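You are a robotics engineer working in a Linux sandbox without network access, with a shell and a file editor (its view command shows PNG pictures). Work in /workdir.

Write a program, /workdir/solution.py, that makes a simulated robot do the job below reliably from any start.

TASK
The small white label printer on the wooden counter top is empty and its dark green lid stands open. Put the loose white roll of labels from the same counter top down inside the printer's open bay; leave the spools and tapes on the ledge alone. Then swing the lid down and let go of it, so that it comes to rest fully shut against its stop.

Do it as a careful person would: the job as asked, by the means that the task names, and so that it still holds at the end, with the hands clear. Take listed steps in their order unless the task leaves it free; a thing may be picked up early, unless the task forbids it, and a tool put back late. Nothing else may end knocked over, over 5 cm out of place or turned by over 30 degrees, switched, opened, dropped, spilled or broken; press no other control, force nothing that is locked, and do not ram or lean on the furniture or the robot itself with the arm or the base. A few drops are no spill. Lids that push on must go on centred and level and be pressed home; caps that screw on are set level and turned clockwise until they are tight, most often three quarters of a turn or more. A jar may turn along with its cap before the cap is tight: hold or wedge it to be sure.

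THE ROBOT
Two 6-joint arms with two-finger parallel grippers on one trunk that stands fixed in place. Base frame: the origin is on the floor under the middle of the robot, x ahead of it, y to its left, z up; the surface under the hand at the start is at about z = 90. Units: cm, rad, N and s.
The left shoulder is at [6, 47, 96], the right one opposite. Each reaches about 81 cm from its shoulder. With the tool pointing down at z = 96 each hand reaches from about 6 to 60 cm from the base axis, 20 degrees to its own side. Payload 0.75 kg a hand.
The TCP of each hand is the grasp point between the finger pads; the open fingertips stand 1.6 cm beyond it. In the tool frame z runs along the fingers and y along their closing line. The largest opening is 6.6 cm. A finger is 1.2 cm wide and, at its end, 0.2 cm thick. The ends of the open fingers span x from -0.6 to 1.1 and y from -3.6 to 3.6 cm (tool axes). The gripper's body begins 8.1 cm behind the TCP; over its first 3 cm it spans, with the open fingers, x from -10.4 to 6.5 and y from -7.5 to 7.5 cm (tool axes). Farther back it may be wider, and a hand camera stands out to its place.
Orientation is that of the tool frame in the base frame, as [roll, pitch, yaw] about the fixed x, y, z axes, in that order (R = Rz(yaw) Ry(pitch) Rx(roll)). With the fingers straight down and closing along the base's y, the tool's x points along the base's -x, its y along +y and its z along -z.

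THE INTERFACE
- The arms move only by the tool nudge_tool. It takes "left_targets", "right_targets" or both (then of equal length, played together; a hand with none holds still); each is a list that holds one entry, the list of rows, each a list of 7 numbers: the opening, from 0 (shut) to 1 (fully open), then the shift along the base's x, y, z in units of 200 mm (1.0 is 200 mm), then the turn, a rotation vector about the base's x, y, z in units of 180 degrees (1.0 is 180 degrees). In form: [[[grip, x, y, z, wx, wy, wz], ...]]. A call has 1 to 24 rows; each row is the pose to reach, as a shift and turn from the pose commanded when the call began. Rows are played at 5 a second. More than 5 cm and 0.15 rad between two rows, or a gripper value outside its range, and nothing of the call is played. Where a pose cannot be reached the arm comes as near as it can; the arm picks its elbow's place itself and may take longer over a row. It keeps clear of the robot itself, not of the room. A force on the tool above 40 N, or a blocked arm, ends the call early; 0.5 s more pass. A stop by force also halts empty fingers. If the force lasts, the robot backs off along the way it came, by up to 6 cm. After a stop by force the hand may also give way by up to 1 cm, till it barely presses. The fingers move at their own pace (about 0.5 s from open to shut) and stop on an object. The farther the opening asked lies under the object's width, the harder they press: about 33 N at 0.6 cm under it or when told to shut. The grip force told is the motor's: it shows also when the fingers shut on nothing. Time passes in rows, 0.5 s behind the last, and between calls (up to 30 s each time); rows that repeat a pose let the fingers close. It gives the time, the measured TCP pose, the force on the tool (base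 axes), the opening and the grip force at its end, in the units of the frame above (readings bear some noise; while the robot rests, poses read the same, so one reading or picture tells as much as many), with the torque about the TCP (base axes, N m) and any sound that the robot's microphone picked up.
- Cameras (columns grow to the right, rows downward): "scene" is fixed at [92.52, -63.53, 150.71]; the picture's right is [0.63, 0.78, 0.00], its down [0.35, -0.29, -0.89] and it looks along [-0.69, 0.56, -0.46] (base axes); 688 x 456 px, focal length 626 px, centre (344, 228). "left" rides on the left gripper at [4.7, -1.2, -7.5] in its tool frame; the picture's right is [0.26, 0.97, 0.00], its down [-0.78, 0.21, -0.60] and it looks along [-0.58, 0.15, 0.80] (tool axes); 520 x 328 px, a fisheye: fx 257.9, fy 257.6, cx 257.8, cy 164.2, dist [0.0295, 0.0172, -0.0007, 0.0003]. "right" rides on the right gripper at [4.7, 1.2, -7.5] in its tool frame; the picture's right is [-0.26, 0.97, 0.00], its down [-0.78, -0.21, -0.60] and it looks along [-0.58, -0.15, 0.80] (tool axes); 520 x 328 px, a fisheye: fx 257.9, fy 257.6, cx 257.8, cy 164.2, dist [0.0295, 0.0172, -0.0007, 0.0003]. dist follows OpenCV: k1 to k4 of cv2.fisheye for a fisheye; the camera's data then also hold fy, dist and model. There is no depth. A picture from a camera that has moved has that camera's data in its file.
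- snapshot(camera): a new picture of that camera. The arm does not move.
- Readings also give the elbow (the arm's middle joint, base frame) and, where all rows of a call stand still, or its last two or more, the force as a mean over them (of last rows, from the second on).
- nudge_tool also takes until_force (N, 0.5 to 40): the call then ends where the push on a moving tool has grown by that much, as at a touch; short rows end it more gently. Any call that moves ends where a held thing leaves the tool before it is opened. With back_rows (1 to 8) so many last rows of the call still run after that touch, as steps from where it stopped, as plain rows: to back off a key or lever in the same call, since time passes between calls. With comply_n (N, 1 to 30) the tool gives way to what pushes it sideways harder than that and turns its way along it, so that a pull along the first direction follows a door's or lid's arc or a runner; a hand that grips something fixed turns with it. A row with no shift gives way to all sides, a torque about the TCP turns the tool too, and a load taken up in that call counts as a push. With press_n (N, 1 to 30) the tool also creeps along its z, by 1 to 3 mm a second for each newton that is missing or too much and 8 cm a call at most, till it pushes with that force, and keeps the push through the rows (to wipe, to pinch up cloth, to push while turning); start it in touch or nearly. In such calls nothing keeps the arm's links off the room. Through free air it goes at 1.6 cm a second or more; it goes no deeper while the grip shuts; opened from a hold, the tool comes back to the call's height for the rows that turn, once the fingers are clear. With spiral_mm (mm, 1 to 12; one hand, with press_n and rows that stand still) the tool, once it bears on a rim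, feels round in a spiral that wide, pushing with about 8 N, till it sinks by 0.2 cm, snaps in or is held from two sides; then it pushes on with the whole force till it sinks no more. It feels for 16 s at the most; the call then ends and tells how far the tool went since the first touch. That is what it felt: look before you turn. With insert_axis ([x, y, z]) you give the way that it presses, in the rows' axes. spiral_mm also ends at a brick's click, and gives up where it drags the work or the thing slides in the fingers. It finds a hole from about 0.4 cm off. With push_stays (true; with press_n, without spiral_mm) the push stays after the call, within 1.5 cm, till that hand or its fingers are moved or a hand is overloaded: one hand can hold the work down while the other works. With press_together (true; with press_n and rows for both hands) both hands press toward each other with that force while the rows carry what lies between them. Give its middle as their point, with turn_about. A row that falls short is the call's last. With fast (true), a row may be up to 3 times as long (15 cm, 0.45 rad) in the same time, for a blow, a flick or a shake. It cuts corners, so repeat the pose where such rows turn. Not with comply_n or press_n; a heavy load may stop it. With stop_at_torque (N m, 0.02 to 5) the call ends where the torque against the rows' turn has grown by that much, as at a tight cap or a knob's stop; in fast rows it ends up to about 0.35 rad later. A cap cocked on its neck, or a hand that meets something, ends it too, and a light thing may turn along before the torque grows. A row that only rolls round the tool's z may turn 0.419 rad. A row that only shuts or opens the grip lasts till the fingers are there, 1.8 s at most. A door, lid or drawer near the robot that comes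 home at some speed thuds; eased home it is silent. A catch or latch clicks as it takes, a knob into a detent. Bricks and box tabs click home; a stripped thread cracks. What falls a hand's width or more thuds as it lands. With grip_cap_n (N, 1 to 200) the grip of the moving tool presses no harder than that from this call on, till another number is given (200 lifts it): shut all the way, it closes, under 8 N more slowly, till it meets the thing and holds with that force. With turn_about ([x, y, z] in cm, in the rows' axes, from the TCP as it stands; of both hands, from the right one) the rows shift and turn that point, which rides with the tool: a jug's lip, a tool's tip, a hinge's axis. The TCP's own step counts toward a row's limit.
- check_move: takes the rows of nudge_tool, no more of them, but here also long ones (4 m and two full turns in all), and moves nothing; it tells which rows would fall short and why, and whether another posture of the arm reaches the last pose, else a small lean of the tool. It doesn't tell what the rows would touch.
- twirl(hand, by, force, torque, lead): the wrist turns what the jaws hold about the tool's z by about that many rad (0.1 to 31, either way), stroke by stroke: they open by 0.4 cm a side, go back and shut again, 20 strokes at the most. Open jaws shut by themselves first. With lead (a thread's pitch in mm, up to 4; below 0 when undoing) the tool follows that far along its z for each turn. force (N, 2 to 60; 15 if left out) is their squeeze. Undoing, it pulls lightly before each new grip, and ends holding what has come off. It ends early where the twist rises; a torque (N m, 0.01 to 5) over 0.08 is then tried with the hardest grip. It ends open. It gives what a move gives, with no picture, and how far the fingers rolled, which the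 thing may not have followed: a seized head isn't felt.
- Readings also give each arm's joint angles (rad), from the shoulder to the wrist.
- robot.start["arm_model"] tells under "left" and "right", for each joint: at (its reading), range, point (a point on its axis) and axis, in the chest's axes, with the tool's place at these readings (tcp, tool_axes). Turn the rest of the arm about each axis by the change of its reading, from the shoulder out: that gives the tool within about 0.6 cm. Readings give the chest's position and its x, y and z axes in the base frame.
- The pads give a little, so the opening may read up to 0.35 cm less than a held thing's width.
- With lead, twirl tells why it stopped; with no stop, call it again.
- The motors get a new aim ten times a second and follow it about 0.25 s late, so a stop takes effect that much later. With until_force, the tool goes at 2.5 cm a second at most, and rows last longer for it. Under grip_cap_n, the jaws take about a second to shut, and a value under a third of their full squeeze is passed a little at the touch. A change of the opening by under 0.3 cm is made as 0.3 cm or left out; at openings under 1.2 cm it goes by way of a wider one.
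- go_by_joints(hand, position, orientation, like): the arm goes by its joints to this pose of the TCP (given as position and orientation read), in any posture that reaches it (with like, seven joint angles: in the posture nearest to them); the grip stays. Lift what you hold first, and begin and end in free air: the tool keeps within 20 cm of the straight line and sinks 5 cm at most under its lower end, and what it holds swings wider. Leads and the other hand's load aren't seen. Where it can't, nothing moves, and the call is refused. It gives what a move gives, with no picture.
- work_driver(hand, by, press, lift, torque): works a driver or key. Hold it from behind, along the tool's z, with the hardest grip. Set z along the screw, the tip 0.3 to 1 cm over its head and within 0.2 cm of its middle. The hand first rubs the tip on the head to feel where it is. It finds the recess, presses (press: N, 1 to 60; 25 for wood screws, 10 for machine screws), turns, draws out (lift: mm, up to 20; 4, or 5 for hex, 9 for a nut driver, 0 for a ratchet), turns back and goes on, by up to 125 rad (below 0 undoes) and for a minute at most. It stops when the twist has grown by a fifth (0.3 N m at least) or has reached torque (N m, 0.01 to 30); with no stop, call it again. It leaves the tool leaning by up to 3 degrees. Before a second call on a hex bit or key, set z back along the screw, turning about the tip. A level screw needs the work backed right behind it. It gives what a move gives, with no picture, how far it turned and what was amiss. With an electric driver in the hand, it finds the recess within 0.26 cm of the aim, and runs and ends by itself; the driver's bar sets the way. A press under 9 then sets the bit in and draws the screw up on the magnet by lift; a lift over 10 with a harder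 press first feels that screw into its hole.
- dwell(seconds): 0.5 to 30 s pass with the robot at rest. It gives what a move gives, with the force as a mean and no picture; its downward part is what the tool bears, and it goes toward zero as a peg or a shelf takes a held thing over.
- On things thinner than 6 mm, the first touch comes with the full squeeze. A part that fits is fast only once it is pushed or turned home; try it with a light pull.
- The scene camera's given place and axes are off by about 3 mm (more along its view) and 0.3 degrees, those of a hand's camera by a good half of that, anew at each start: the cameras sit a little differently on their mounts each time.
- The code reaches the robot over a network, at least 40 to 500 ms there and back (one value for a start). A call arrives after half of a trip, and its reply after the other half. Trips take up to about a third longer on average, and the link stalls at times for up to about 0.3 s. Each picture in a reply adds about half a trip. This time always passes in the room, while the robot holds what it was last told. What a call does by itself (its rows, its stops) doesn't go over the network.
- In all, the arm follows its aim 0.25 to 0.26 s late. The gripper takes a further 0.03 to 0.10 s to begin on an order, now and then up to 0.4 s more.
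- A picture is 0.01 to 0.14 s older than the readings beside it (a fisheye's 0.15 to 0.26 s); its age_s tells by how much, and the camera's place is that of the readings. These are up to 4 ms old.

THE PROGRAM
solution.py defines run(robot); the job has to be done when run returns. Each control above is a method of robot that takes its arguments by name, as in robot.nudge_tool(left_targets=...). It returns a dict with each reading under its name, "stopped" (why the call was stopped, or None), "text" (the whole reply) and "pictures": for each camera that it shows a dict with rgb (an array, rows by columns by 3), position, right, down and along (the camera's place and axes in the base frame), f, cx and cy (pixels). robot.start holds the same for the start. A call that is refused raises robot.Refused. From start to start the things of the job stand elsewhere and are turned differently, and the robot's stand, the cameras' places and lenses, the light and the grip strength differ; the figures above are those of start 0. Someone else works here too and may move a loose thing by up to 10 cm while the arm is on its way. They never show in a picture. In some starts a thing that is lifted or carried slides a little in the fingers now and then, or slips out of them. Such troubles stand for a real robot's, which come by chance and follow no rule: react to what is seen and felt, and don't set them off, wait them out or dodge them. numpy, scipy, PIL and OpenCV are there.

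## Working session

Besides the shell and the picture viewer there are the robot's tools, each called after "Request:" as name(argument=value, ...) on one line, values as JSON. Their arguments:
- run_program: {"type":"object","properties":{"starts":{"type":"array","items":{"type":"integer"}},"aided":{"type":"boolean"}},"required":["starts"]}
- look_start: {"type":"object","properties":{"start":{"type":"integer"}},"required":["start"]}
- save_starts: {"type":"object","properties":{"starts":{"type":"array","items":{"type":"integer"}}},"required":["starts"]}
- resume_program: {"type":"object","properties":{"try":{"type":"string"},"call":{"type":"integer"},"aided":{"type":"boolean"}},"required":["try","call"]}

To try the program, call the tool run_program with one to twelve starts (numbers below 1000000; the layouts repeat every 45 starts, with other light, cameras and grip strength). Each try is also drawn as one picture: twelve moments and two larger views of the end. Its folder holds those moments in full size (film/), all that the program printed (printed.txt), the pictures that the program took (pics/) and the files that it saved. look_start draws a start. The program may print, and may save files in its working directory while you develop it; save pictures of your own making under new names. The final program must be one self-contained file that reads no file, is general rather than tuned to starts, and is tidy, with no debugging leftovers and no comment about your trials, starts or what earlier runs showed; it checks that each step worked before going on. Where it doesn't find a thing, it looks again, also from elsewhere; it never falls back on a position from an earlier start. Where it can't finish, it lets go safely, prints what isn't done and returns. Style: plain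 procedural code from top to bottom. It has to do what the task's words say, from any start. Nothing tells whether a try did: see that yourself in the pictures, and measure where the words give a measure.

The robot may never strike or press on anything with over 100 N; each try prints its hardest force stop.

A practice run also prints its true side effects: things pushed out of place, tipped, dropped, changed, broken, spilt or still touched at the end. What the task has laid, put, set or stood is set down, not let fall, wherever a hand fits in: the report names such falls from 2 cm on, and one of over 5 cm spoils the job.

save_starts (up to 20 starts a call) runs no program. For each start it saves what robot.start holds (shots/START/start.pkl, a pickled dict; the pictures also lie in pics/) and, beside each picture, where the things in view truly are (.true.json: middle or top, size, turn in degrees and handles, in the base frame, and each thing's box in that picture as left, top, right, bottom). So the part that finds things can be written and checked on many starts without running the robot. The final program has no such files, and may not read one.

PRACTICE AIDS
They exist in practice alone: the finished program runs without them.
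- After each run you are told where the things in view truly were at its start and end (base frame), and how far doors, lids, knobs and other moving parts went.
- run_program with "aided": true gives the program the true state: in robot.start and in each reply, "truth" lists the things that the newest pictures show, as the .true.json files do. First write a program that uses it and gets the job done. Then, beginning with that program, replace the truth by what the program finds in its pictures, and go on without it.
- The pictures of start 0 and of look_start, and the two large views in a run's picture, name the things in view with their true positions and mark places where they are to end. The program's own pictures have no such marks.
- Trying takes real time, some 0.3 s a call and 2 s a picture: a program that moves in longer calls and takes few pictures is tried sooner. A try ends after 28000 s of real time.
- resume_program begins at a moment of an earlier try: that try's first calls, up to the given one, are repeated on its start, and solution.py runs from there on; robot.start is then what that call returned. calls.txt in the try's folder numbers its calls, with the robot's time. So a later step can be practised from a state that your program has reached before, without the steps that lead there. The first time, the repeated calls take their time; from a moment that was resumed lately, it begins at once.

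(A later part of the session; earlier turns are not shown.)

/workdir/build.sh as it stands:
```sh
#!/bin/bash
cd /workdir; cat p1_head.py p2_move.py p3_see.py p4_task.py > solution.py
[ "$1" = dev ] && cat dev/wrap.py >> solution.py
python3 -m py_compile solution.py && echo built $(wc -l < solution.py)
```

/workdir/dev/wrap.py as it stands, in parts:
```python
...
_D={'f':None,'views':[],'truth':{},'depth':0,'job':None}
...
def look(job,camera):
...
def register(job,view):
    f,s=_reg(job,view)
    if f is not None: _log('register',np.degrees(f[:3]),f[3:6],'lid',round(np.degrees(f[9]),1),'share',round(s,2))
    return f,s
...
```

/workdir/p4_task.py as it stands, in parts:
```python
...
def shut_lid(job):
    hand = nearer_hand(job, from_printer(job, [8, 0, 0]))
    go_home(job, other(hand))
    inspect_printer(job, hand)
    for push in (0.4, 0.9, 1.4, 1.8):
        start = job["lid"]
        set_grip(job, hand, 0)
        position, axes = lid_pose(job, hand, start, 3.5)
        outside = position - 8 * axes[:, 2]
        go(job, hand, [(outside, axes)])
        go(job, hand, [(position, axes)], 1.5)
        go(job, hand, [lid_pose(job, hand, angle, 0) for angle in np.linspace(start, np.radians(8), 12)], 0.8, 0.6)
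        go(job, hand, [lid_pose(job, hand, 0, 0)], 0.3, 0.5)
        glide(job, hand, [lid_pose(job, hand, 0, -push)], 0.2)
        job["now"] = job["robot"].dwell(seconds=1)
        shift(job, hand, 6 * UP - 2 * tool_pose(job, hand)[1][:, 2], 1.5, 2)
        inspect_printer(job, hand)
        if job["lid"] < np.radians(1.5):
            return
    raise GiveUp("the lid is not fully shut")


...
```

View /workdir/runs/007_start1/film.png

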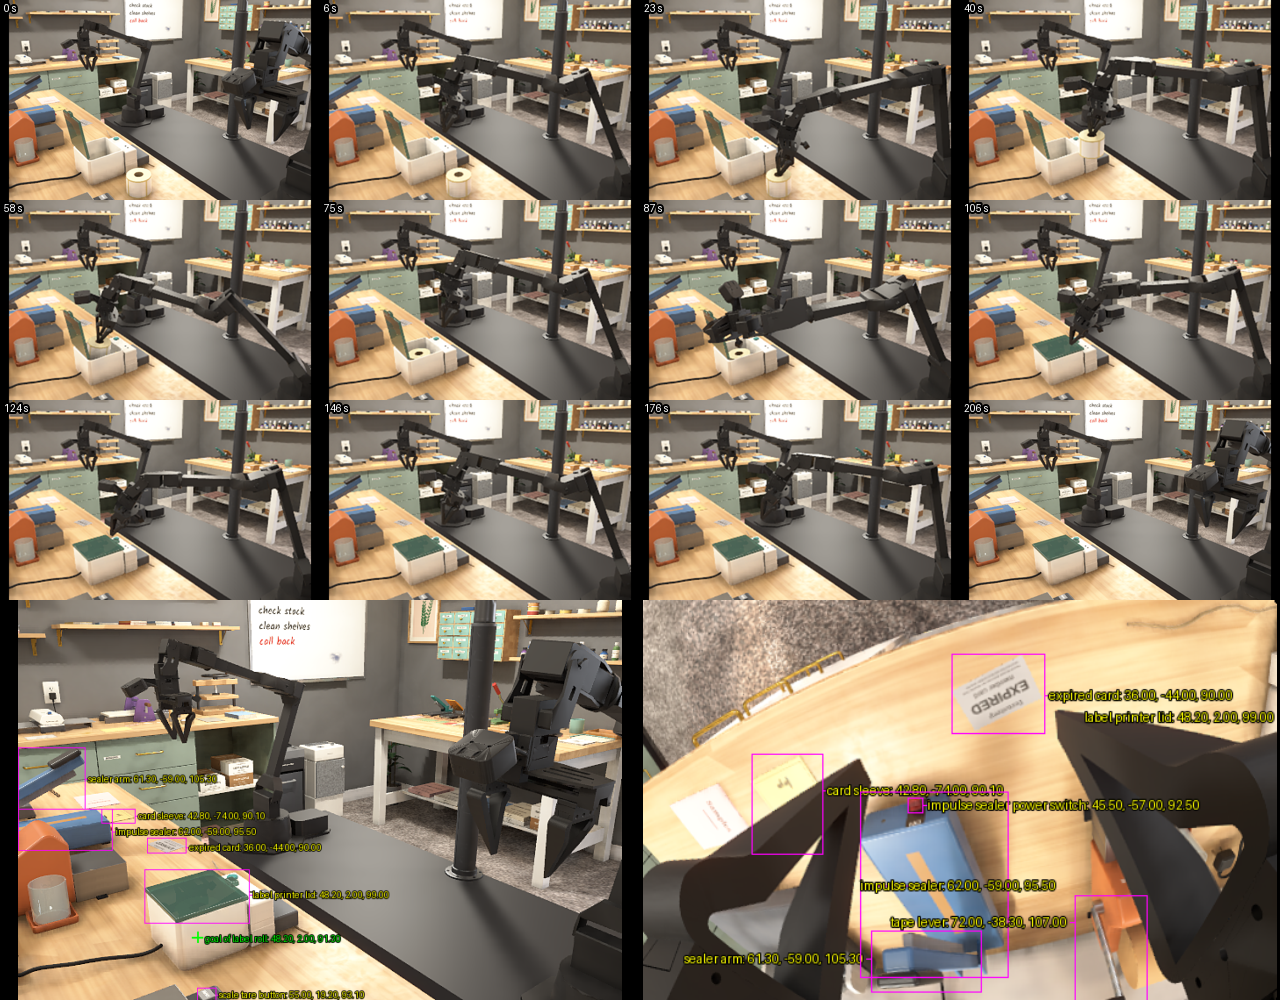

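```bash
cd /workdir && cat fitdev.py | head -80; cat mp.py; python3 mp.py m0.png 1.2 2 runs/007_start1/pics/{007,105,022,032,052,074}_left.png; cat shots/1/pics/000_scene.true.json | head -c 1500
```

```text
from geo import *
from scipy.optimize import least_squares
from scipy.ndimage import map_coordinates, gaussian_filter1d
from scipy.spatial import ConvexHull
D=dict(bx=6.0,by=6.5,rim=8.7,wall=0.5,rc=0.9,kx0=-10.4,kx1=-6.3,ky=6.5,kz=7.9,tx=-15.9,ty=5.4,tz=3.2,l0=0.3,l1=12.0,ly=6.4,la=-0.35,lb=0.35,tab=13.2,taby=1.3,ta=-0.35,tb=0.35,br=1.0)
def box(x0,x1,y,z0,z1): return np.array([[a,b,c] for a in (x0,x1) for b in (-y,y) for c in (z0,z1)],float)
def rounded(x,y,r,zs):
    return np.array([[sx*(x-r+r*np.cos(a)),sy*(y-r+r*np.sin(a)),z] for sx in (-1,1) for sy in (-1,1) for a in (0,np.pi/4,np.pi/2) for z in zs])
def lidpts(P,ang):
    c,s=np.cos(ang),np.sin(ang)
    return np.c_[6.2-c*P[:,0]+s*P[:,2],P[:,1],9.3+s*P[:,0]+c*P[:,2]]
def parts(D,ang):
    a=np.arange(12)*np.pi/6
    return [('white',rounded(D['bx'],D['by'],D['rc'],(0.2,D['rim']))),
     ('white',box(D['kx0'],D['kx1'],D['ky'],0.2,D['kz'])),
     ('dark',box(D['tx'],D['kx0'],D['ty'],0.2,D['tz'])),
     ('green',lidpts(box(D['l0'],D['l1'],D['ly'],D['la'],D['lb']),ang)),
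     ('green',lidpts(box(D['l1'],D['tab'],D['taby'],D['ta'],D['tb']),ang)),
     ('green',np.array([[-8.4+D['br']*np.cos(t),-4.1+D['br']*np.sin(t),z] for t in a for z in (7.9,8.2)])),
     ('bay',rounded(D['bx']-D['wall'],D['by']-D['wall'],D['rc']-0.3,(D['rim'],)))]
KIND={'white':1,'dark':2,'green':3,'bay':4}
def feats(p):
    im=cv2.GaussianBlur(p['rgb'].astype(np.float32),(0,0),0.7);R,G,B=im[...,0],im[...,1],im[...,2]
    return {'white':1.5*(B-R)/(B+R+60)+0.25*B/255*1.0,'dark':-(R-0.3*B)/255*0.7,'green':(G-R)/(G+R+40)-0.25*R/255,'bay':-B/255*0.8}
def outline(p,Rc,tc,prt,step=0.5):
    # Rc,tc: printer->camera
    H,W=p['rgb'].shape[:2];lab=np.zeros((H,W),np.uint8);eye=-Rc.T@tc;out=[]
    dist=[np.linalg.norm(V.mean(0)-eye) for k,V in prt]
    dist[5]=dist[1]-.01;dist[6]=dist[0]-.01
    if eye[0]<-6.2: dist[1]=min(dist[1],dist[0]-.1);dist[5]=dist[1]-.01
    else: dist[1]=max(dist[1],dist[0]+.1);dist[5]=dist[1]-.01
    dist[2]=dist[1]+(-.05 if eye[0]<-10.4 else .05)
    for i in np.argsort(dist)[::-1]:
        k,V=prt[i];C=V@Rc.T+tc;m=C.mean(0);m/=np.linalg.norm(m)
        u=np.cross(m,[0,1,0.]);u/=np.linalg.norm(u);v=np.cross(m,u)
        if (C@m).min()<0.5: continue
        hv=ConvexHull(np.c_[C@u,C@v]/(C@m)[:,None]).vertices
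        A=[];B=[];T=[]
        for a,b in zip(hv,np.roll(hv,-1)):
            n=max(1,int(round(np.linalg.norm(V[a]-V[b])/step)))
            A+=[a]*n;B+=[b]*n;T+=list((np.arange(n)+.5)/n)
        A,B,T=map(np.array,(A,B,T));X=V[A]+T[:,None]*(V[B]-V[A])
        uv=projc(p,X@Rc.T+tc);d=projc(p,(X+0.01*(V[B]-V[A]))@Rc.T+tc)-uv
        n=np.c_[d[:,1],-d[:,0]]/(np.linalg.norm(d,axis=1)[:,None]+1e-9)
        poly=np.vstack([np.vstack([projc(p,C[a]),uv[A==a]]) for a in hv])
        cv2.fillPoly(lab,[np.round(poly*8).astype(np.int32)],KIND[k],shift=3)
        out.append((i,k,A,B,T,X,uv,n))
    res=[]
    for i,k,A,B,T,X,uv,n in out:
        def L(q):
            q=np.round(q).astype(int);ok=(q[:,0]>=0)&(q[:,0]<W)&(q[:,1]>=0)&(q[:,1]<H)
            return np.where(ok,lab[q[:,1].clip(0,H-1),q[:,0].clip(0,W-1)],99)
        li,lo=L(uv-2*n),L(uv+2*n)
        ok=(li==KIND[k])&(lo!=KIND[k])&(lo!=99)
        if k=='white': ok=((li==1)|(li==4))&(lo==0)
        if k in('white','dark'): ok&=X[:,2]>0.6
        if k=='bay': ok&=lo!=3
        res.append((i,k,A[ok],B[ok],T[ok],X[ok],uv[ok],n[ok]))
    return res
def fingers(p):
    if 'dist' not in p: return np.zeros(p['rgb'].shape[:2],np.uint8)
    g=cv2.GaussianBlur(p['rgb'],(0,0),1).astype(int);m=((g.max(2)<85)&(g[...,1]-g[...,0]<9)).astype(np.uint8)
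    m=cv2.morphologyEx(m,cv2.MORPH_OPEN,np.ones((5,5)))
    n,l=cv2.connectedComponents(m);keep=np.isin(l,[x for x in np.unique(l[-3]) if x])
    return cv2.dilate(keep.astype(np.uint8),np.ones((9,9)))
def match(p,F,mask,ol,w):
    M=[];s=np.arange(-w-1,w+1.01,0.5);tot=0
    for i,k,A,B,T,X,uv,n in ol:
        if not len(X): continue
        q=uv[:,None]+s[:,None]*n[:,None]
        v=map_coordinates(F[k],[q[...,1],q[...,0]],order=1,mode='nearest')
        g=-gaussian_filter1d(v,1.6,axis=1,order=1,mode='nearest')*2
        mk=map_coordinates(mask,[q[...,1],q[...,0]],order=0,mode='nearest')>0
        g[mk]=0
        j=(g*np.exp(-.5*(s/w)**2))[:,1:-1].argmax(1)+1;r=np.arange(len(j))
        a,b,c=g[r,j-1],g[r,j],g[r,j+1]
        off=s[j]+0.5*np.clip(0.5*(a-c)/np.minimum(a-2*b+c,-1e-9),-1,1)
        ok=(b>0.012)&(b>=a)&(b>=c)&~mk[:,len(s)//2];tot+=(~mk[:,len(s)//2]).sum()
        M.append((i,A[ok],B[ok],T[ok],X[ok],(uv+off[:,None]*n)[ok],n[ok],np.minimum(b[ok]/0.04,1)))
    return M,tot
import sys,glob,cv2,numpy as np
# usage: mp.py out scale cols files...
out=sys.argv[1];sc=float(sys.argv[2]);cols=int(sys.argv[3]);ims=[]
for f in sys.argv[4:]:
    im=cv2.imread(f); k=sc*520/im.shape[1]
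    im=cv2.resize(im,None,fx=k,fy=k,interpolation=cv2.INTER_CUBIC if k>1 else cv2.INTER_AREA)
    cv2.putText(im,f.split('/')[1][:14]+' '+f.split('/')[-1],(5,16),0,0.5,(0,0,255),1);ims.append(im)
H=max(i.shape[0] for i in ims);W=max(i.shape[1] for i in ims)
ims=[cv2.copyMakeBorder(i,0,H-i.shape[0],0,W-i.shape[1],0) for i in ims]
while len(ims)%cols: ims.append(ims[0]*0)
cv2.imwrite(out,np.vstack([np.hstack(ims[i:i+cols]) for i in range(0,len(ims),cols)]))
{"time_s": 0.0, "things": [{"name": "label roll", "centre": [43.5, 18.5, 92.7], "size": [7.2, 7.2, 5.5], "yaw": -177.0, "tilt": 0, "foot_top_z": [90.0, 95.5], "box": [266, 383, 325, 453]}, {"name": "label roll bay", "top": [48.2, 2.0, 91.3], "size": [11.4, 10.4], "yaw": -90.0}, {"name": "label printer lid", "centre": [55.0, 2.0, 105.4], "handles": [[56.4, 2.0, 111.8]], "moves": "turns", "axis": [-0.01, 1.0, 0.0], "pivot": [54.4, 2.0, 99.3], "now": 97.9, "shut_open": [0.0, 100.0], "box": [123, 250, 184, 363]}, {"name": "expired card", "centre": [36.0, -44.0, 90.0], "size": [8.5, 5.4, 0.1], "yaw": -78.0, "tilt": 0, "foot_top_z": [90.0, 90.1], "box": [159, 271, 191, 288]}, {"name": "impulse sealer power switch", "centre": [45.5, -57.0, 92.5], "handles": [[45.1, -57.0, 92.5]], "moves": "slides", "axis": [0.0, 0.0, 1.0], "now": -0.0, "shut_open": [0.0, 1.4]}, {"name": "sealer arm", "centre": [61.3, -59.0, 105.3], "handles": [[53.2, -59.0, 111.8]], "moves": "turns", "axis": [0.0, -1.0, 0.0], "pivot": [75.5, -59.0, 99.2], "now": -0.0, "shut_open": [0.0, 24.0], "box": [0, 168, 76, 238]}, {"name": "scale on button", "centre": [55.0, 32.8, 93.1], "handles": [[55.0, 32.8, 93.3]], "moves": "slides", "axis": [0.0, 0.0, -1.0], "now": -0.0, "shut_open": [0.0, 0.2]}, {"name": "card sleeve", "centre": [42.8, -74.0, 90.1], "size": [10.6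, 15.0, 0.2], "yaw": -87.0, "tilt": 0, "foot_top_z": [90.0, 90.2], "box": [95, 238, 133, 254]}, {"name": "impulse sealer", "centre": [62.0, -59.0, 95.5], "size"
```

View /workdir/m0.png

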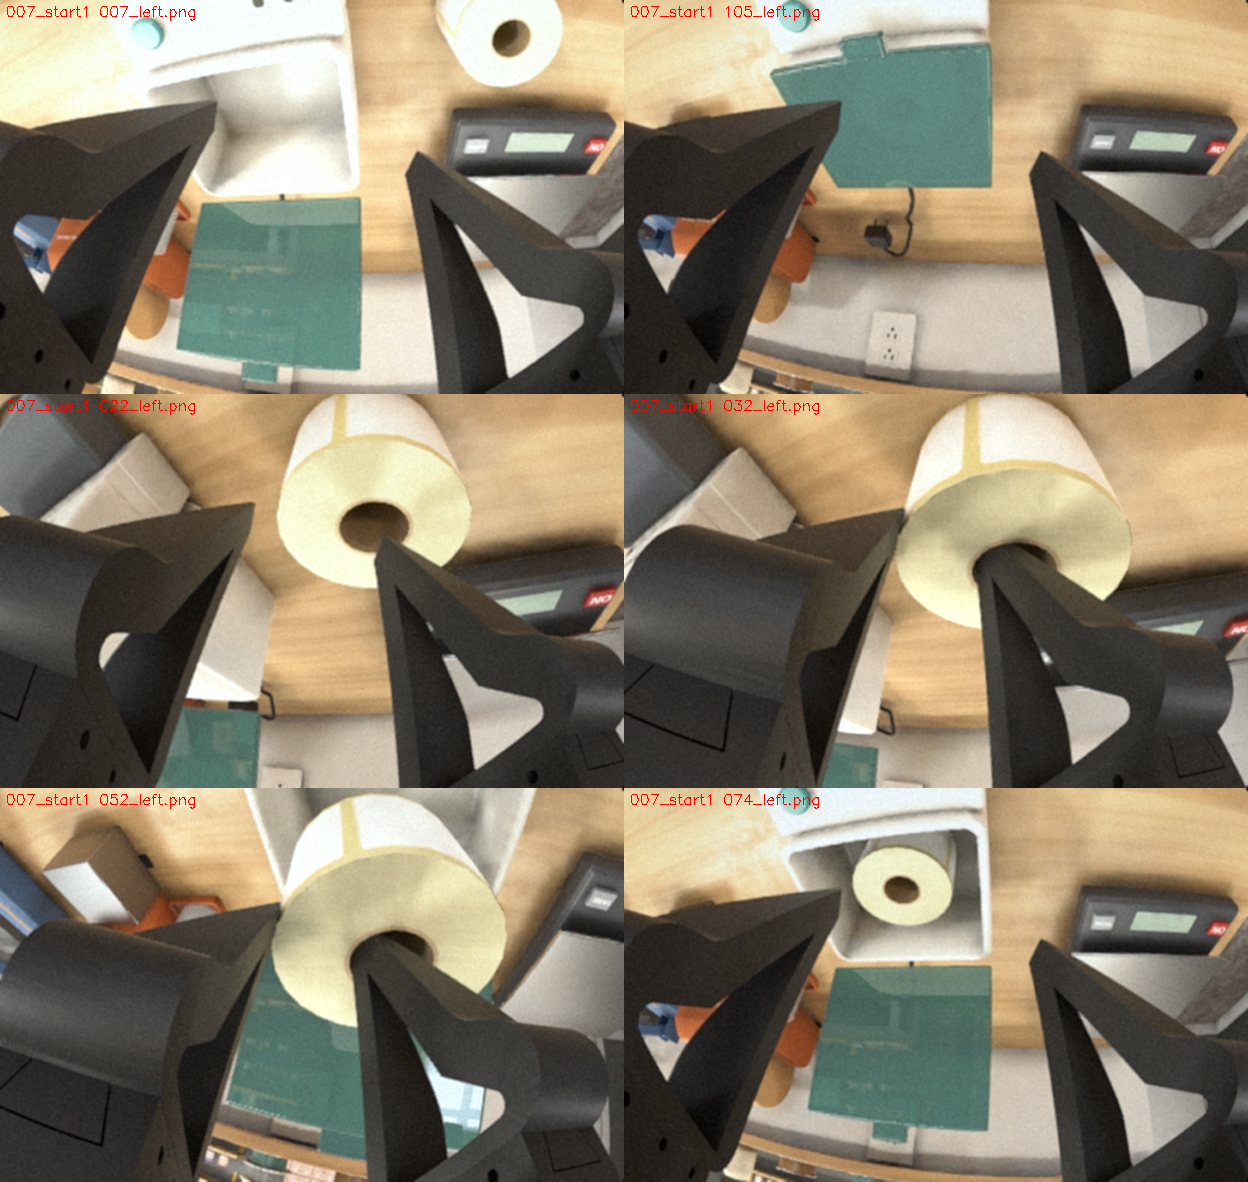

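```bash
cd /workdir && sed -i 's/if job\["lid"\] < np.radians(1.5):/if job["lid"] < np.radians(4.5):/' p4_task.py && cat >> dev/wrap.py <<'EOF'
_run=run
def run(robot):
    _run(robot)
    if _D['job'] and 'printer' in _D['job']: register(_D['job'],look(_D['job'],'scene'))
EOF
./build.sh dev
```

```text
built 908
```

Request:
run_program(starts=[0,2,3,4,5,8], aided=true)

```text
start 0: the program ran to its end; ended at 186 s after 138 calls; force stops 2, the hardest at 40 N; side effects: none; picture: runs/008_start0/film.png
truly, at the start (base frame, cm): label roll middle [45.2, 18.0, 92.7], turned 162.0 degrees; label roll bay top [48.2, -3.0, 91.3], turned -90.0 degrees; label printer lid middle [55.0, -3.0, 105.4], turned to 97.9 degrees (shut 0.0, open 100.0); expired card middle [36.0, -49.0, 90.0], turned -78.0 degrees; impulse sealer power switch middle [45.5, -62.0, 92.5], slid to -0.0 (shut 0.0, open 1.4); sealer arm middle [61.3, -64.0, 105.3], turned to -0.0 degrees (shut 0.0, open 24.0); scale on button middle [55.0, 27.8, 93.1], slid to -0.0 (shut 0.0, open 0.2); length of twine middle [31.8, -13.9, 90.2]; impulse sealer middle [62.0, -64.0, 95.5], turned -90.0 degrees; card sleeve middle [42.8, -79.0, 90.1], turned -87.0 degrees; tape lever middle [72.0, -43.3, 107.0], turned to -0.0 degrees (shut 0.0, open 65.0); label button middle [39.8, -7.1, 98.1], slid to -0.0 (shut 0.0, open 0.2)
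truly, at the end (base frame, cm): label roll middle [48.0, -3.4, 94.1], turned 107.0 degrees; label printer lid middle [48.3, -3.0, 99.0], turned to -0.0 degrees (shut 0.0, open 100.0); expired card middle [36.0, -49.0, 90.0], turned -78.0 degrees; impulse sealer power switch middle [45.5, -62.0, 92.5], slid to -0.0 (shut 0.0, open 1.4); sealer arm middle [61.3, -64.0, 105.3], turned to -0.0 degrees (shut 0.0, open 24.0); scale on button middle [55.0, 27.8, 93.1], slid to -0.0 (shut 0.0, open 0.2); length of twine middle [31.8, -13.9, 90.2]; impulse sealer middle [62.0, -64.0, 95.5], turned -90.0 degrees; tape lever middle [72.0, -43.3, 107.0], turned to -0.0 degrees (shut 0.0, open 65.0); card sleeve middle [42.8, -79.0, 90.1], turned -87.0 degrees; label button middle [39.9, -7.0, 98.1], slid to -0.0 (shut 0.0, open 0.2)
truly, parts that move: label printer lid turns from 0 (shut) to 100 (open) degrees: 97.9 at the start, -0 to 97.9 on the way, -0 at the end; impulse sealer power switch slides from 0 (shut) to 14 (open) mm: -0 at the start, -0 to -0 on the way, -0 at the end; sealer arm turns from 0 (shut) to 24 (open) degrees: -0 at the start, -0 to -0 on the way, -0 at the end; scale on button slides from 0 (shut) to 2 (open) mm: -0 at the start, -0 to -0 on the way, -0 at the end; tape lever turns from 0 (shut) to 65 (open) degrees: -0 at the start, -0 to -0 on the way, -0 at the end; label button slides from 0 (shut) to 2 (open) mm: -0 at the start, -0 to -0 on the way, -0 at the end; scale tare button slides from 0 (shut) to 2 (open) mm: -0 at the start, -0 to -0 on the way, -0 at the end; scale pan slides from 0 (shut) to 13 (open) mm: 0.1 at the start, 0.1 to 0.1 on the way, 0.1 at the end
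Done: the roll is in the bay and the lid is shut.

start 2: the program ran to its end; ended at 156 s after 122 calls; force stops 4, the hardest at 40 N; side effects: label printer was pushed out of place; picture: runs/008_start2/film.png
truly, at the start (base frame, cm): label roll middle [50.7, 14.9, 92.7], turned -83.0 degrees; label printer lid middle [65.0, -8.0, 105.4], turned to 97.9 degrees (shut 0.0, open 100.0); expired card middle [46.0, -54.0, 90.0], turned -78.0 degrees; impulse sealer power switch middle [55.5, -67.0, 92.5], slid to -0.0 (shut 0.0, open 1.4); length of twine middle [41.8, -18.9, 90.2]; label button middle [49.8, -12.1, 98.1], slid to -0.0 (shut 0.0, open 0.2)
truly, at the end (base frame, cm): label roll middle [60.1, -7.2, 92.7], turned -142.0 degrees; label printer lid middle [66.0, -19.8, 105.4], turned to 99.2 degrees (shut 0.0, open 100.0); expired card middle [46.0, -54.0, 90.0], turned -78.0 degrees; label button middle [50.3, -21.4, 97.8], slid to -0.0 (shut 0.0, open 0.2); impulse sealer power switch middle [55.5, -67.0, 92.5], slid to -0.0 (shut 0.0, open 1.4); length of twine middle [41.8, -18.9, 90.2]; label printer middle [54.5, -18.0, 94.2], turned -99.0 degrees
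truly, parts that move: label printer lid turns from 0 (shut) to 100 (open) degrees: 97.9 at the start, 97.9 to 99.2 on the way, 99.2 at the end; impulse sealer power switch slides from 0 (shut) to 14 (open) mm: -0 at the start, -0 to -0 on the way, -0 at the end; label button slides from 0 (shut) to 2 (open) mm: -0 at the start, -0 to -0 on the way, -0 at the end; scale tare button slides from 0 (shut) to 2 (open) mm: -0 at the start, -0 to -0 on the way, -0 at the end; top card drawer slides from 0 (shut) to 390 (open) mm: 0 at the start, 0 to 0 on the way, 0 at the end; scale pan slides from 0 (shut) to 13 (open) mm: 0.1 at the start, 0.1 to 0.1 on the way, 0.1 at the end; second card drawer slides from 0 (shut) to 390 (open) mm: 0 at the start, 0 to 0 on the way, 0 at the end; scale on button slides from 0 (shut) to 2 (open) mm: -0 at the start, -0 to -0 on the way, -0 at the end
Not done: the hand's camera does not find the printer

start 3: the program ran to its end; ended at 423 s after 320 calls; force stops 0; side effects: none; picture: runs/008_start3/film.png
truly, at the start (base frame, cm): label roll middle [50.0, 11.8, 92.7], turned -91.0 degrees; label printer lid middle [60.0, -3.0, 105.4], turned to 97.9 degrees (shut 0.0, open 100.0); expired card middle [41.0, -49.0, 90.0], turned -78.0 degrees; impulse sealer power switch middle [50.5, -62.0, 92.5], slid to -0.0 (shut 0.0, open 1.4); sealer arm middle [66.3, -64.0, 105.3], turned to -0.0 degrees (shut 0.0, open 24.0); length of twine middle [36.8, -13.9, 90.2]; card sleeve middle [47.8, -79.0, 90.1], turned -87.0 degrees
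truly, at the end (base frame, cm): label roll middle [41.6, 9.1, 92.7], turned -127.0 degrees; label printer lid middle [60.0, -3.0, 105.4], turned to 97.9 degrees (shut 0.0, open 100.0); expired card middle [41.0, -49.0, 90.0], turned -78.0 degrees; impulse sealer power switch middle [50.5, -62.0, 92.5], slid to -0.0 (shut 0.0, open 1.4); sealer arm middle [66.3, -64.0, 105.3], turned to -0.0 degrees (shut 0.0, open 24.0); length of twine middle [36.8, -13.9, 90.2]; scale on button middle [60.0, 27.8, 93.1], slid to -0.0 (shut 0.0, open 0.2); card sleeve middle [47.8, -79.0, 90.1], turned -87.0 degrees
truly, parts that move: label printer lid turns from 0 (shut) to 100 (open) degrees: 97.9 at the start, 97.9 to 97.9 on the way, 97.9 at the end; impulse sealer power switch slides from 0 (shut) to 14 (open) mm: -0 at the start, -0 to -0 on the way, -0 at the end; sealer arm turns from 0 (shut) to 24 (open) degrees: -0 at the start, -0 to -0 on the way, -0 at the end; label button slides from 0 (shut) to 2 (open) mm: -0 at the start, -0 to -0 on the way, -0 at the end; scale tare button slides from 0 (shut) to 2 (open) mm: -0 at the start, -0 to -0 on the way, -0 at the end; top card drawer slides from 0 (shut) to 390 (open) mm: 0 at the start, 0 to 0 on the way, 0 at the end; scale pan slides from 0 (shut) to 13 (open) mm: 0.1 at the start, 0.1 to 0.1 on the way, 0.1 at the end; second card drawer slides from 0 (shut) to 390 (open) mm: 0 at the start, 0 to 0 on the way, 0 at the end
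Not done: the roll is not loaded and the lid is not shut

start 4: the program ran to its end; ended at 134 s after 87 calls; force stops 0; side effects: none; picture: runs/008_start4/film.png
truly, at the start (base frame, cm): label roll middle [39.8, 25.7, 92.7], turned 48.0 degrees; label printer lid middle [55.0, 7.0, 105.4], turned to 97.9 degrees (shut 0.0, open 100.0); expired card middle [36.0, -39.0, 90.0], turned -78.0 degrees; impulse sealer power switch middle [45.5, -52.0, 92.5], slid to -0.0 (shut 0.0, open 1.4); sealer arm middle [61.3, -54.0, 105.3], turned to -0.0 degrees (shut 0.0, open 24.0); label button middle [39.8, 2.9, 98.1], slid to -0.0 (shut 0.0, open 0.2); card sleeve middle [42.8, -69.0, 90.1], turned -87.0 degrees; label printer middle [43.3, 7.0, 94.4], turned -90.0 degrees; impulse sealer middle [62.0, -54.0, 95.5], turned -90.0 degrees; scale tare button middle [55.0, 24.2, 93.1], slid to -0.0 (shut 0.0, open 0.2); length of twine middle [31.8, -3.9, 90.2]; scale on button middle [55.0, 37.8, 93.1], slid to -0.0 (shut 0.0, open 0.2)
truly, at the end (base frame, cm): label printer lid middle [48.2, 7.0, 99.0], turned to -0.0 degrees (shut 0.0, open 100.0); expired card middle [36.0, -39.0, 90.0], turned -78.0 degrees; impulse sealer power switch middle [45.5, -52.0, 92.5], slid to -0.0 (shut 0.0, open 1.4); label button middle [39.8, 3.0, 98.1], slid to -0.0 (shut 0.0, open 0.2); sealer arm middle [61.3, -54.0, 105.3], turned to -0.0 degrees (shut 0.0, open 24.0); card sleeve middle [42.8, -69.0, 90.1], turned -87.0 degrees; label printer middle [43.3, 7.0, 94.4], turned -90.0 degrees; impulse sealer middle [62.0, -54.0, 95.5], turned -90.0 degrees; scale tare button middle [55.0, 24.2, 93.1], slid to -0.0 (shut 0.0, open 0.2); length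 of twine middle [31.8, -3.9, 90.2]; scale on button middle [55.0, 37.8, 93.1], slid to -0.0 (shut 0.0, open 0.2)
truly, parts that move: label printer lid turns from 0 (shut) to 100 (open) degrees: 97.9 at the start, -0 to 97.9 on the way, -0 at the end; impulse sealer power switch slides from 0 (shut) to 14 (open) mm: -0 at the start, -0 to -0 on the way, -0 at the end; sealer arm turns from 0 (shut) to 24 (open) degrees: -0 at the start, -0 to -0 on the way, -0 at the end; label button slides from 0 (shut) to 2 (open) mm: -0 at the start, -0 to -0 on the way, -0 at the end; scale tare button slides from 0 (shut) to 2 (open) mm: -0 at the start, -0 to -0 on the way, -0 at the end; scale on button slides from 0 (shut) to 2 (open) mm: -0 at the start, -0 to -0 on the way, -0 at the end; scale pan slides from 0 (shut) to 13 (open) mm: 0.1 at the start, 0.1 to 0.1 on the way, 0.1 at the end; top card drawer slides from 0 (shut) to 390 (open) mm: 0 at the start, 0 to 0 on the way, 0 at the end
Done: the roll is in the bay and the lid is shut.

start 5: the program ran to its end; ended at 123 s after 78 calls; force stops 2, the hardest at 40 N; side effects: none; picture: runs/008_start5/film.png
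truly, at the start (base frame, cm): label roll middle [39.5, 27.5, 92.7], turned 31.0 degrees; label printer lid middle [60.0, 2.0, 105.4], turned to 97.9 degrees (shut 0.0, open 100.0); expired card middle [41.0, -44.0, 90.0], turned -78.0 degrees; impulse sealer power switch middle [50.5, -57.0, 92.5], slid to -0.0 (shut 0.0, open 1.4); sealer arm middle [66.3, -59.0, 105.3], turned to -0.0 degrees (shut 0.0, open 24.0); scale on button middle [60.0, 32.8, 93.1], slid to -0.0 (shut 0.0, open 0.2); card sleeve middle [47.8, -74.0, 90.1], turned -87.0 degrees
truly, at the end (base frame, cm): label printer lid middle [53.3, 2.0, 99.0], turned to -0.0 degrees (shut 0.0, open 100.0); expired card middle [41.0, -44.0, 90.0], turned -78.0 degrees; impulse sealer power switch middle [50.5, -57.0, 92.5], slid to -0.0 (shut 0.0, open 1.4); sealer arm middle [66.3, -59.0, 105.3], turned to -0.0 degrees (shut 0.0, open 24.0); scale on button middle [60.0, 32.8, 93.1], slid to -0.0 (shut 0.0, open 0.2); card sleeve middle [47.8, -74.0, 90.1], turned -87.0 degrees
truly, parts that move: label printer lid turns from 0 (shut) to 100 (open) degrees: 97.9 at the start, -0 to 97.9 on the way, -0 at the end; impulse sealer power switch slides from 0 (shut) to 14 (open) mm: -0 at the start, -0 to -0 on the way, -0 at the end; sealer arm turns from 0 (shut) to 24 (open) degrees: -0 at the start, -0 to -0 on the way, -0 at the end; scale on button slides from 0 (shut) to 2 (open) mm: -0 at the start, -0 to -0 on the way, -0 at the end; label button slides from 0 (shut) to 2 (open) mm: -0 at the start, -0 to -0 on the way, -0 at the end; scale tare button slides from 0 (shut) to 2 (open) mm: -0 at the start, -0 to -0 on the way, -0 at the end; top card drawer slides from 0 (shut) to 390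 (open) mm: 0 at the start, 0 to 0 on the way, 0 at the end; scale pan slides from 0 (shut) to 13 (open) mm: 0.1 at the start, 0.1 to 0.1 on the way, 0.1 at the end
Done: the roll is in the bay and the lid is shut.

start 8: the program ran to its end; ended at 236 s after 144 calls; force stops 5, the hardest at 40 N; side effects: new labels tipped; label printer was pushed out of place; picture: runs/008_start8/film.png
truly, at the start (base frame, cm): label roll middle [48.6, 13.5, 92.7], turned 22.0 degrees; label printer lid middle [60.0, -13.0, 105.4], turned to 97.9 degrees (shut 0.0, open 100.0); expired card middle [41.0, -59.0, 90.0], turned -78.0 degrees; length of twine middle [36.8, -23.9, 90.2]; label button middle [44.8, -17.1, 98.1], slid to -0.0 (shut 0.0, open 0.2); label printer middle [48.3, -13.0, 94.4], turned -90.0 degrees
truly, at the end (base frame, cm): label roll middle [54.7, -9.1, 93.3], turned -17.0 degrees; label printer lid middle [62.3, -23.7, 105.4], turned to 98.9 degrees (shut 0.0, open 100.0); expired card middle [41.0, -59.0, 90.0], turned -78.0 degrees; label button middle [46.7, -25.2, 97.8], slid to -0.0 (shut 0.0, open 0.2); length of twine middle [36.8, -23.9, 90.2]; label printer middle [50.9, -21.8, 94.2], turned -100.0 degrees
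truly, parts that move: label printer lid turns from 0 (shut) to 100 (open) degrees: 97.9 at the start, 97.9 to 98.9 on the way, 98.9 at the end; label button slides from 0 (shut) to 2 (open) mm: -0 at the start, -0 to -0 on the way, -0 at the end; scale on button slides from 0 (shut) to 2 (open) mm: -0 at the start, -0 to -0 on the way, -0 at the end; scale tare button slides from 0 (shut) to 2 (open) mm: -0 at the start, -0 to -0 on the way, -0 at the end; top card drawer slides from 0 (shut) to 390 (open) mm: 0 at the start, 0 to 0 on the way, 0 at the end; scale pan slides from 0 (shut) to 13 (open) mm: 0.1 at the start, 0.1 to 0.1 on the way, 0.1 at the end; second card drawer slides from 0 (shut) to 390 (open) mm: 0 at the start, 0 to 0 on the way, 0 at the end; impulse sealer power switch slides from 0 (shut) to 14 (open) mm: -0 at the start, -0 to -0 on the way, -0 at the end
Not done: the hand's camera does not find the printer
```

```bash
cd /workdir; cat runs/008_start2/dbg.txt | cut -c1-170
```

```text
   0.0  > find_printer
   0.0   look 0 scene T roll [50.7, 14.9, 92.7] 0 lid 97.9 [64.4, -8.0, 99.3]
   0.0   search [59.07 -7.38] [ 0.59 98.94] 0.81
   0.0  > find_roll
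   0.0   look 1 scene T roll [50.7, 14.9, 92.7] 0 lid 97.9 [64.4, -8.0, 99.3]
   0.0   standing_roll [50.9  15.05 95.06]
   0.0  < find_roll [50.9  15.05 95.06]
   0.0  > go_home right
   0.0  > inspect_printer left
   5.8   go l [-6.42  4.74 17.08] miss [ 0.06  0.12 -0.92] lean 47 w 6.59 dt 5.8 
   8.1   look 2 left T roll [50.7, 14.9, 92.7] 0 lid 97.9 [64.4, -8.0, 99.3]
   8.1   register [-0.17 -0.25  1.08] [0.09 0.7  0.05] lid 97.4 share 0.77
   8.1  > pick left [50.9  15.05 95.06]
  11.8   go l [-13.62  23.6   16.27] miss [-0.23  0.08  0.08] lean 17 w 6.59 dt 3.7 
  14.3   look 3 left T roll [50.7, 14.9, 92.7] 0 lid 97.9 [64.4, -8.0, 99.3]
  14.3   standing_roll [51.38 15.32 95.32]
  17.4   go l [-9.56 21.4  10.1 ] miss [-0.07  0.12 -0.48] lean 18 w 4.2 dt 3.1 
  18.4   go l [-9.48 21.31 10.5 ] miss [ 0.01  0.03 -0.08] lean 18 w 4.2 dt 1.0 
  19.5   look 4 left T roll [50.7, 14.9, 92.7] 0 lid 97.9 [64.4, -8.0, 99.3]
  19.5   standing_roll [51.31 15.37 95.31]
  22.1   go l [-9.17 21.1   8.12] miss [-0.01  0.06 -0.1 ] lean 18 w 4.2 dt 2.6 
  23.2   look 5 left T roll [50.7, 14.9, 92.7] 0 lid 97.9 [64.4, -8.0, 99.3]
  23.2   standing_roll [51.25 15.41 95.29]
  25.2   go l [-8.98 20.97  6.29] miss [-0.1   0.12  0.05] lean 18 w 4.2 dt 2.0 
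  27.6   go l [-8.82 20.76  5.53] miss [-0.04 -0.02 -0.12] lean 18 w 4.19 dt 2.4 
  34.7   look 6 left T roll [51.0, 14.5, 92.8] 0 lid 97.9 [64.4, -8.0, 99.3]
  34.7   held [-0.03  2.18  0.19] [-0.27 -0.02 -0.96]  centre [-7.29 22.49  2.57] tilt 3 true-est [0.09 0.01 0.23]
  37.5   go l [-8.77 20.78  6.65] miss [ 0.   -0.02 -0.34] lean 17 w 2.53 dt 2.8 
  38.6   look 7 left T roll [51.3, 14.4, 93.9] 6 lid 97.9 [64.4, -8.0, 99.3]
  38.6   held [-0.07  2.25  0.25] [-0.17 -0.03 -0.99]  centre [-6.99 22.35  3.73] tilt 8 true-est [0.09 0.05 0.17]
  38.6  < pick ([-0.07  2.25  0.25], [-0.17 -0.03 -0.99])
  38.6  > pass_on left ([-0.07  2.25  0.25], [-0.17 -0.03 -0.99])
  42.2   go l [-13.3   10.83   7.41] miss [-0.07 -0.04  0.06] lean 11 w 2.51 dt 3.6 
  43.3   look 8 left T roll [46.9, 4.3, 94.6] 2 lid 97.9 [64.4, -8.0, 99.3]
  43.3   held [-0.05  2.22  0.2 ] [-0.17 -0.03 -0.99]  centre [-11.63  12.21   4.41] tilt 1 true-est [0.33 0.09 0.19]
  43.3   > set_down left ([-0.05  2.22  0.2 ], [-0.17 -0.03 -0.99]) -0.79 [47.45  4.8  90.  ]
  44.5    go l [-13.32  10.78   6.78] miss [-0.14 -0.09 -0.23] lean 10 w 2.51 dt 1.2 
  47.1    go l [-13.22  10.75   5.61] miss [-0.08 -0.07  0.01] lean 10 w 2.49 dt 2.6 
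  47.1    > let_go left
  52.6     go l [-13.11  10.96   7.91] miss [ 0.2   0.06 -0.68] lean 11 w 3.28 dt 3.6 
  54.0     go l [-13.25  11.    13.84] miss [ 0.   -0.34 -0.06] lean 18 w 3.28 dt 1.4 
  54.0  < pass_on [47.45  4.8  95.5 ]
  54.0  > go_home left
  59.2   go l [-28.53  54.87  26.18] miss [-0.09  0.19  0.42] lean 0 w 3.28 dt 5.2 
  59.2  > inspect_printer right
  63.0   go r [-6.54 -4.67 17.46] miss [-0.05 -0.05 -0.54] lean 21 w 6.59 dt 3.8 
  65.3   look 9 right T roll [46.9, 4.3, 92.7] 0 lid 97.9 [64.4, -8.0, 99.3]
  65.3   register [-1.21 -1.62 -0.13] [0.73 0.76 0.04] lid 97.2 share 0.7
  65.3  > pick right [47.45  4.8  95.5 ]
  68.8   go r [-17.49   8.7   15.25] miss [ 0.11  0.08 -0.94] lean 26 w 6.59 dt 3.5 
  71.3   look 10 right T roll [46.9, 4.3, 92.7] 0 lid 97.9 [64.4, -8.0, 99.3]
  71.3   standing_roll [47.76  4.79 95.67]
  74.3   go r [-13.94  12.47  10.9 ] miss [ 0.08 -0.15  0.15] lean 27 w 4.2 dt 3.0 
  75.3   go r [-14.03  12.65  10.78] miss [-0.01  0.03  0.03] lean 26 w 4.2 dt 1.0 
  76.4   look 11 right T roll [46.9, 4.3, 92.7] 0 lid 97.9 [64.4, -8.0, 99.3]
  76.4   standing_roll [47.75  4.88 95.74]
  82.0   go r [-13.37  13.34   8.57] miss [ 0.14 -0.02 -0.01] lean 27 w 4.2 dt 5.6 
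  83.1   look 12 right T roll [46.9, 4.3, 92.7] 0 lid 97.9 [64.4, -8.0, 99.3]
  83.1   standing_roll [47.74  4.85 95.76]
  86.5   go r [-13.21  13.89   6.69] miss [-0.13  0.03 -0.03] lean 27 w 4.2 dt 3.4 
  92.6   go r [-12.93  14.03   5.86] miss [ 0.02  0.01 -0.3 ] lean 26 w 4.19 dt 6.1 
  95.3   look 13 right T roll [46.7, 4.3, 92.8] 1 lid 97.9 [64.4, -8.0, 99.3]
  95.3   held [ 0.37 -1.86 -0.06] [-0.4   0.02 -0.92]  centre [-11.56  12.29   3.05] tilt 2 true-est [ 0.06  0.01 -0.25]
  98.0   go r [-12.79  13.68   7.69] miss [ 0.08 -0.03  0.28] lean 27 w 2.66 dt 2.7 
  99.2   look 14 right T roll [46.9, 4.3, 94.6] 3 lid 97.9 [64.4, -8.0, 99.3]
  99.2   held [ 0.37 -1.9  -0.01] [-0.38  0.02 -0.92]  centre [-11.38  12.34   4.84] tilt 5 true-est [ 0.08 -0.04 -0.24]
  99.2  < pick ([ 0.37 -1.9  -0.01], [-0.38  0.02 -0.92])
  99.2  > put_in_bay right ([ 0.37 -1.9  -0.01], [-0.38  0.02 -0.92])
 100.5   !! stopped in row 3 (right hand): the force on the tool passed its limit at 40 N (the readings are from after the stop); the commanded pose is now the measured o
 100.5   go r [-12.9   13.8    7.28] miss [ 0.15  0.53 -9.33] lean 27 w 2.66 dt 1.3 STOPPED
 101.7   look 15 right T roll [46.7, 4.5, 94.0] 3 lid 97.9 [64.4, -8.0, 99.3]
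 101.7   held [ 0.35 -1.89  0.06] [-0.38  0.02 -0.93]  centre [-11.48  12.55   4.26] tilt 5 true-est [-0.02 -0.05 -0.26]
 103.1   !! stopped in row 4 (right hand): the force on the tool passed its limit at 40 N (the readings are from after the stop); the commanded pose is now the measured o
 103.1   go r [-12.18  12.97   6.98] miss [-11.18  11.1   -9.88] lean 27 w 2.66 dt 1.4 STOPPED
 104.2   look 16 right T roll [47.4, 3.7, 93.7] 3 lid 97.9 [64.4, -8.0, 99.3]
 104.2   held [ 0.35 -1.88 -0.02] [-0.37  0.01 -0.93]  centre [-10.91  11.69   3.92] tilt 5 true-est [ 0.11  0.01 -0.22]
 106.9   !! stopped in row 10 (right hand): the force on the tool passed its limit at 40 N (the readings are from after the stop); the commanded pose is now the measured 
 106.9   go r [-10.47  11.36   7.02] miss [-9.71  9.86 -9.03] lean 27 w 2.53 dt 2.7 STOPPED
 109.0   !! stopped in row 8 (right hand): the force on the tool passed its limit at 40 N (the readings are from after the stop); the commanded pose is now the measured o
 109.0   go r [-8.87 10.2   6.87] miss [-8.26  8.65 -6.76] lean 28 w 2.52 dt 2.1 STOPPED
 114.2   !! None ['stops so far: 4, the hardest at 40 N'] [-22.1, -16.5, -12.1]
 115.4   !! None ['stops so far: 4, the hardest at 40 N'] [4.1, 8.0, 2.7]
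 115.4   go r [-0.27  1.56 11.58] miss [-0.01  0.03  0.21] lean 33 w 2.52 dt 6.4 
 116.5   look 17 right T roll [59.6, -7.8, 98.4] 20 lid 99.2 [65.6, -18.7, 99.3]
 116.5   held [ 0.26 -2.01  0.24] [-0.22  0.03 -0.98]  centre [1.26 0.11 8.53] tilt 20 true-est [-1.06 10.79 -0.13]
 116.5   > set_down right ([ 0.26 -2.01  0.24], [-0.22  0.03 -0.98]) 0.39 [59.67 -7.38 91.3 ]
 118.5    !! None ['stops so far: 4, the hardest at 40 N'] [-0.4, 1.4, 2.7]
 119.9    !! None ['stops so far: 4, the hardest at 40 N'] [-10.5, -6.5, -2.3]
 120.9    !! None ['stops so far: 4, the hardest at 40 N'] [-12.5, -8.9, -4.2]
 121.9    !! None ['stops so far: 4, the hardest at 40 N'] [-21.8, -15.8, -9.2]
 122.9    !! None ['stops so far: 4, the hardest at 40 N'] [5.1, 3.1, 2.4]
 122.9    go r [-0.5   1.22  9.21] miss [ 0.19 -0.17 -0.12] lean 29 w 2.51 dt 6.4 
 124.3    !! None ['stops so far: 4, the hardest at 40 N'] [-29.9, -23.7, -10.6]
 125.3    !! None ['stops so far: 4, the hardest at 40 N'] [-2.6, -2.5, 2.1]
 126.3    !! None ['stops so far: 4, the hardest at 40 N'] [7.4, 5.7, 6.4]
 126.3    go r [-0.7   1.52  8.12] miss [-0.05  0.09  0.19] lean 29 w 2.51 dt 3.4 
 126.3    > let_go right
 128.2     !! None ['stops so far: 4, the hardest at 40 N'] [1.6, 0.5, 0.7]
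 130.2     !! None ['stops so far: 4, the hardest at 40 N'] [10.7, 8.4, -3.2]
 132.1     !! None ['stops so far: 4, the hardest at 40 N'] [9.0, 6.4, -3.2]
 132.1     go r [-1.5   0.82 10.81] miss [ 0.12 -0.04  0.08] lean 28 w 3.3 dt 3.9 
 133.7     !! None ['stops so far: 4, the hardest at 40 N'] [-3.6, -3.7, -10.9]
 133.7     go r [-3.1  -0.42 16.38] miss [0.25 0.11 0.02] lean 29 w 3.3 dt 1.6 
 133.7  < put_in_bay True
 133.7  > inspect_printer right
 134.9   !! None ['stops so far: 4, the hardest at 40 N'] [18.9, 15.8, 7.9]
 135.9   !! None ['stops so far: 4, the hardest at 40 N'] [28.7, 21.6, 14.1]
 135.9   go r [-6.62 -4.74 17.86] miss [-0.13 -0.12 -0.14] lean 20 w 3.3 dt 2.2 
 137.3   !! None ['stops so far: 4, the hardest at 40 N'] [19.1, 15.3, 9.0]
 138.4   look 18 right T roll [60.1, -7.2, 92.7] 0 lid 99.2 [65.4, -19.7, 99.3]
 138.4   register [3.03 0.5  6.58] [ 0.27  1.96 -0.07] lid 97.2 share 0.0
 140.1   !! None ['stops so far: 4, the hardest at 40 N'] [-7.0, -3.8, -11.8]
 140.1   go r [-9.23 -7.75 20.17] miss [ 0.04 -0.    0.17] lean 12 w 6.59 dt 1.7 
 141.3   !! None ['stops so far: 4, the hardest at 40 N'] [-5.5, -2.7, -10.5]
 142.4   look 19 right T roll [60.1, -7.2, 92.7] 0 lid 99.2 [65.4, -19.7, 99.3]
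 142.4   register [ 5.4  -1.24  8.61] [-0.46  1.23 -0.17] lid 103.6 share 0.13
 144.4   !! None ['stops so far: 4, the hardest at 40 N'] [22.5, 17.7, 8.7]
 144.4   go r [-5.82 -7.1  14.95] miss [-0.26  0.14 -0.05] lean 24 w 6.59 dt 2.0 
 145.6   !! None ['stops so far: 4, the hardest at 40 N'] [21.5, 16.1, 7.7]
 146.7   look 20 right T roll [60.1, -7.2, 92.7] 0 lid 99.2 [65.4, -19.7, 99.3]
 146.7   register [0.54 6.04 9.92] [1.09 1.99 1.11] lid 105.0 share 0.15
 148.7   !! None ['stops so far: 4, the hardest at 40 N'] [-21.7, -20.0, -19.3]
 149.7   !! None ['stops so far: 4, the hardest at 40 N'] [-4.5, -4.1, 0.8]
 149.7   go r [-12.06  -5.04  20.31] miss [-0.01 -0.17  0.31] lean 11 w 6.59 dt 3.0 
 150.9   !! None ['stops so far: 4, the hardest at 40 N'] [-4.6, -2.9, 0.3]
 152.0   look 21 right T roll [60.1, -7.2, 92.7] 0 lid 99.2 [65.4, -19.7, 99.3]
 152.0   register [8.32 1.68 5.01] [-0.25  0.13  1.01] lid 95.8 share 0.09
 152.0  > go_home left
 152.0  > go_home right
 156.1   !! None ['stops so far: 4, the hardest at 40 N'] [11.2, 0.4, 8.7]
 156.1   go r [-29.21 -39.1   25.91] miss [0.22 0.17 0.13] lean 1 w 6.59 dt 4.1 
 156.1  look 22 scene T roll [60.1, -7.2, 92.7] 0 lid 99.2 [65.4, -19.7, 99.3]
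 156.1  register [ 0.35 -0.08 -0.43] [-0.   -0.   -0.09] lid 6.0 share 0.0
```

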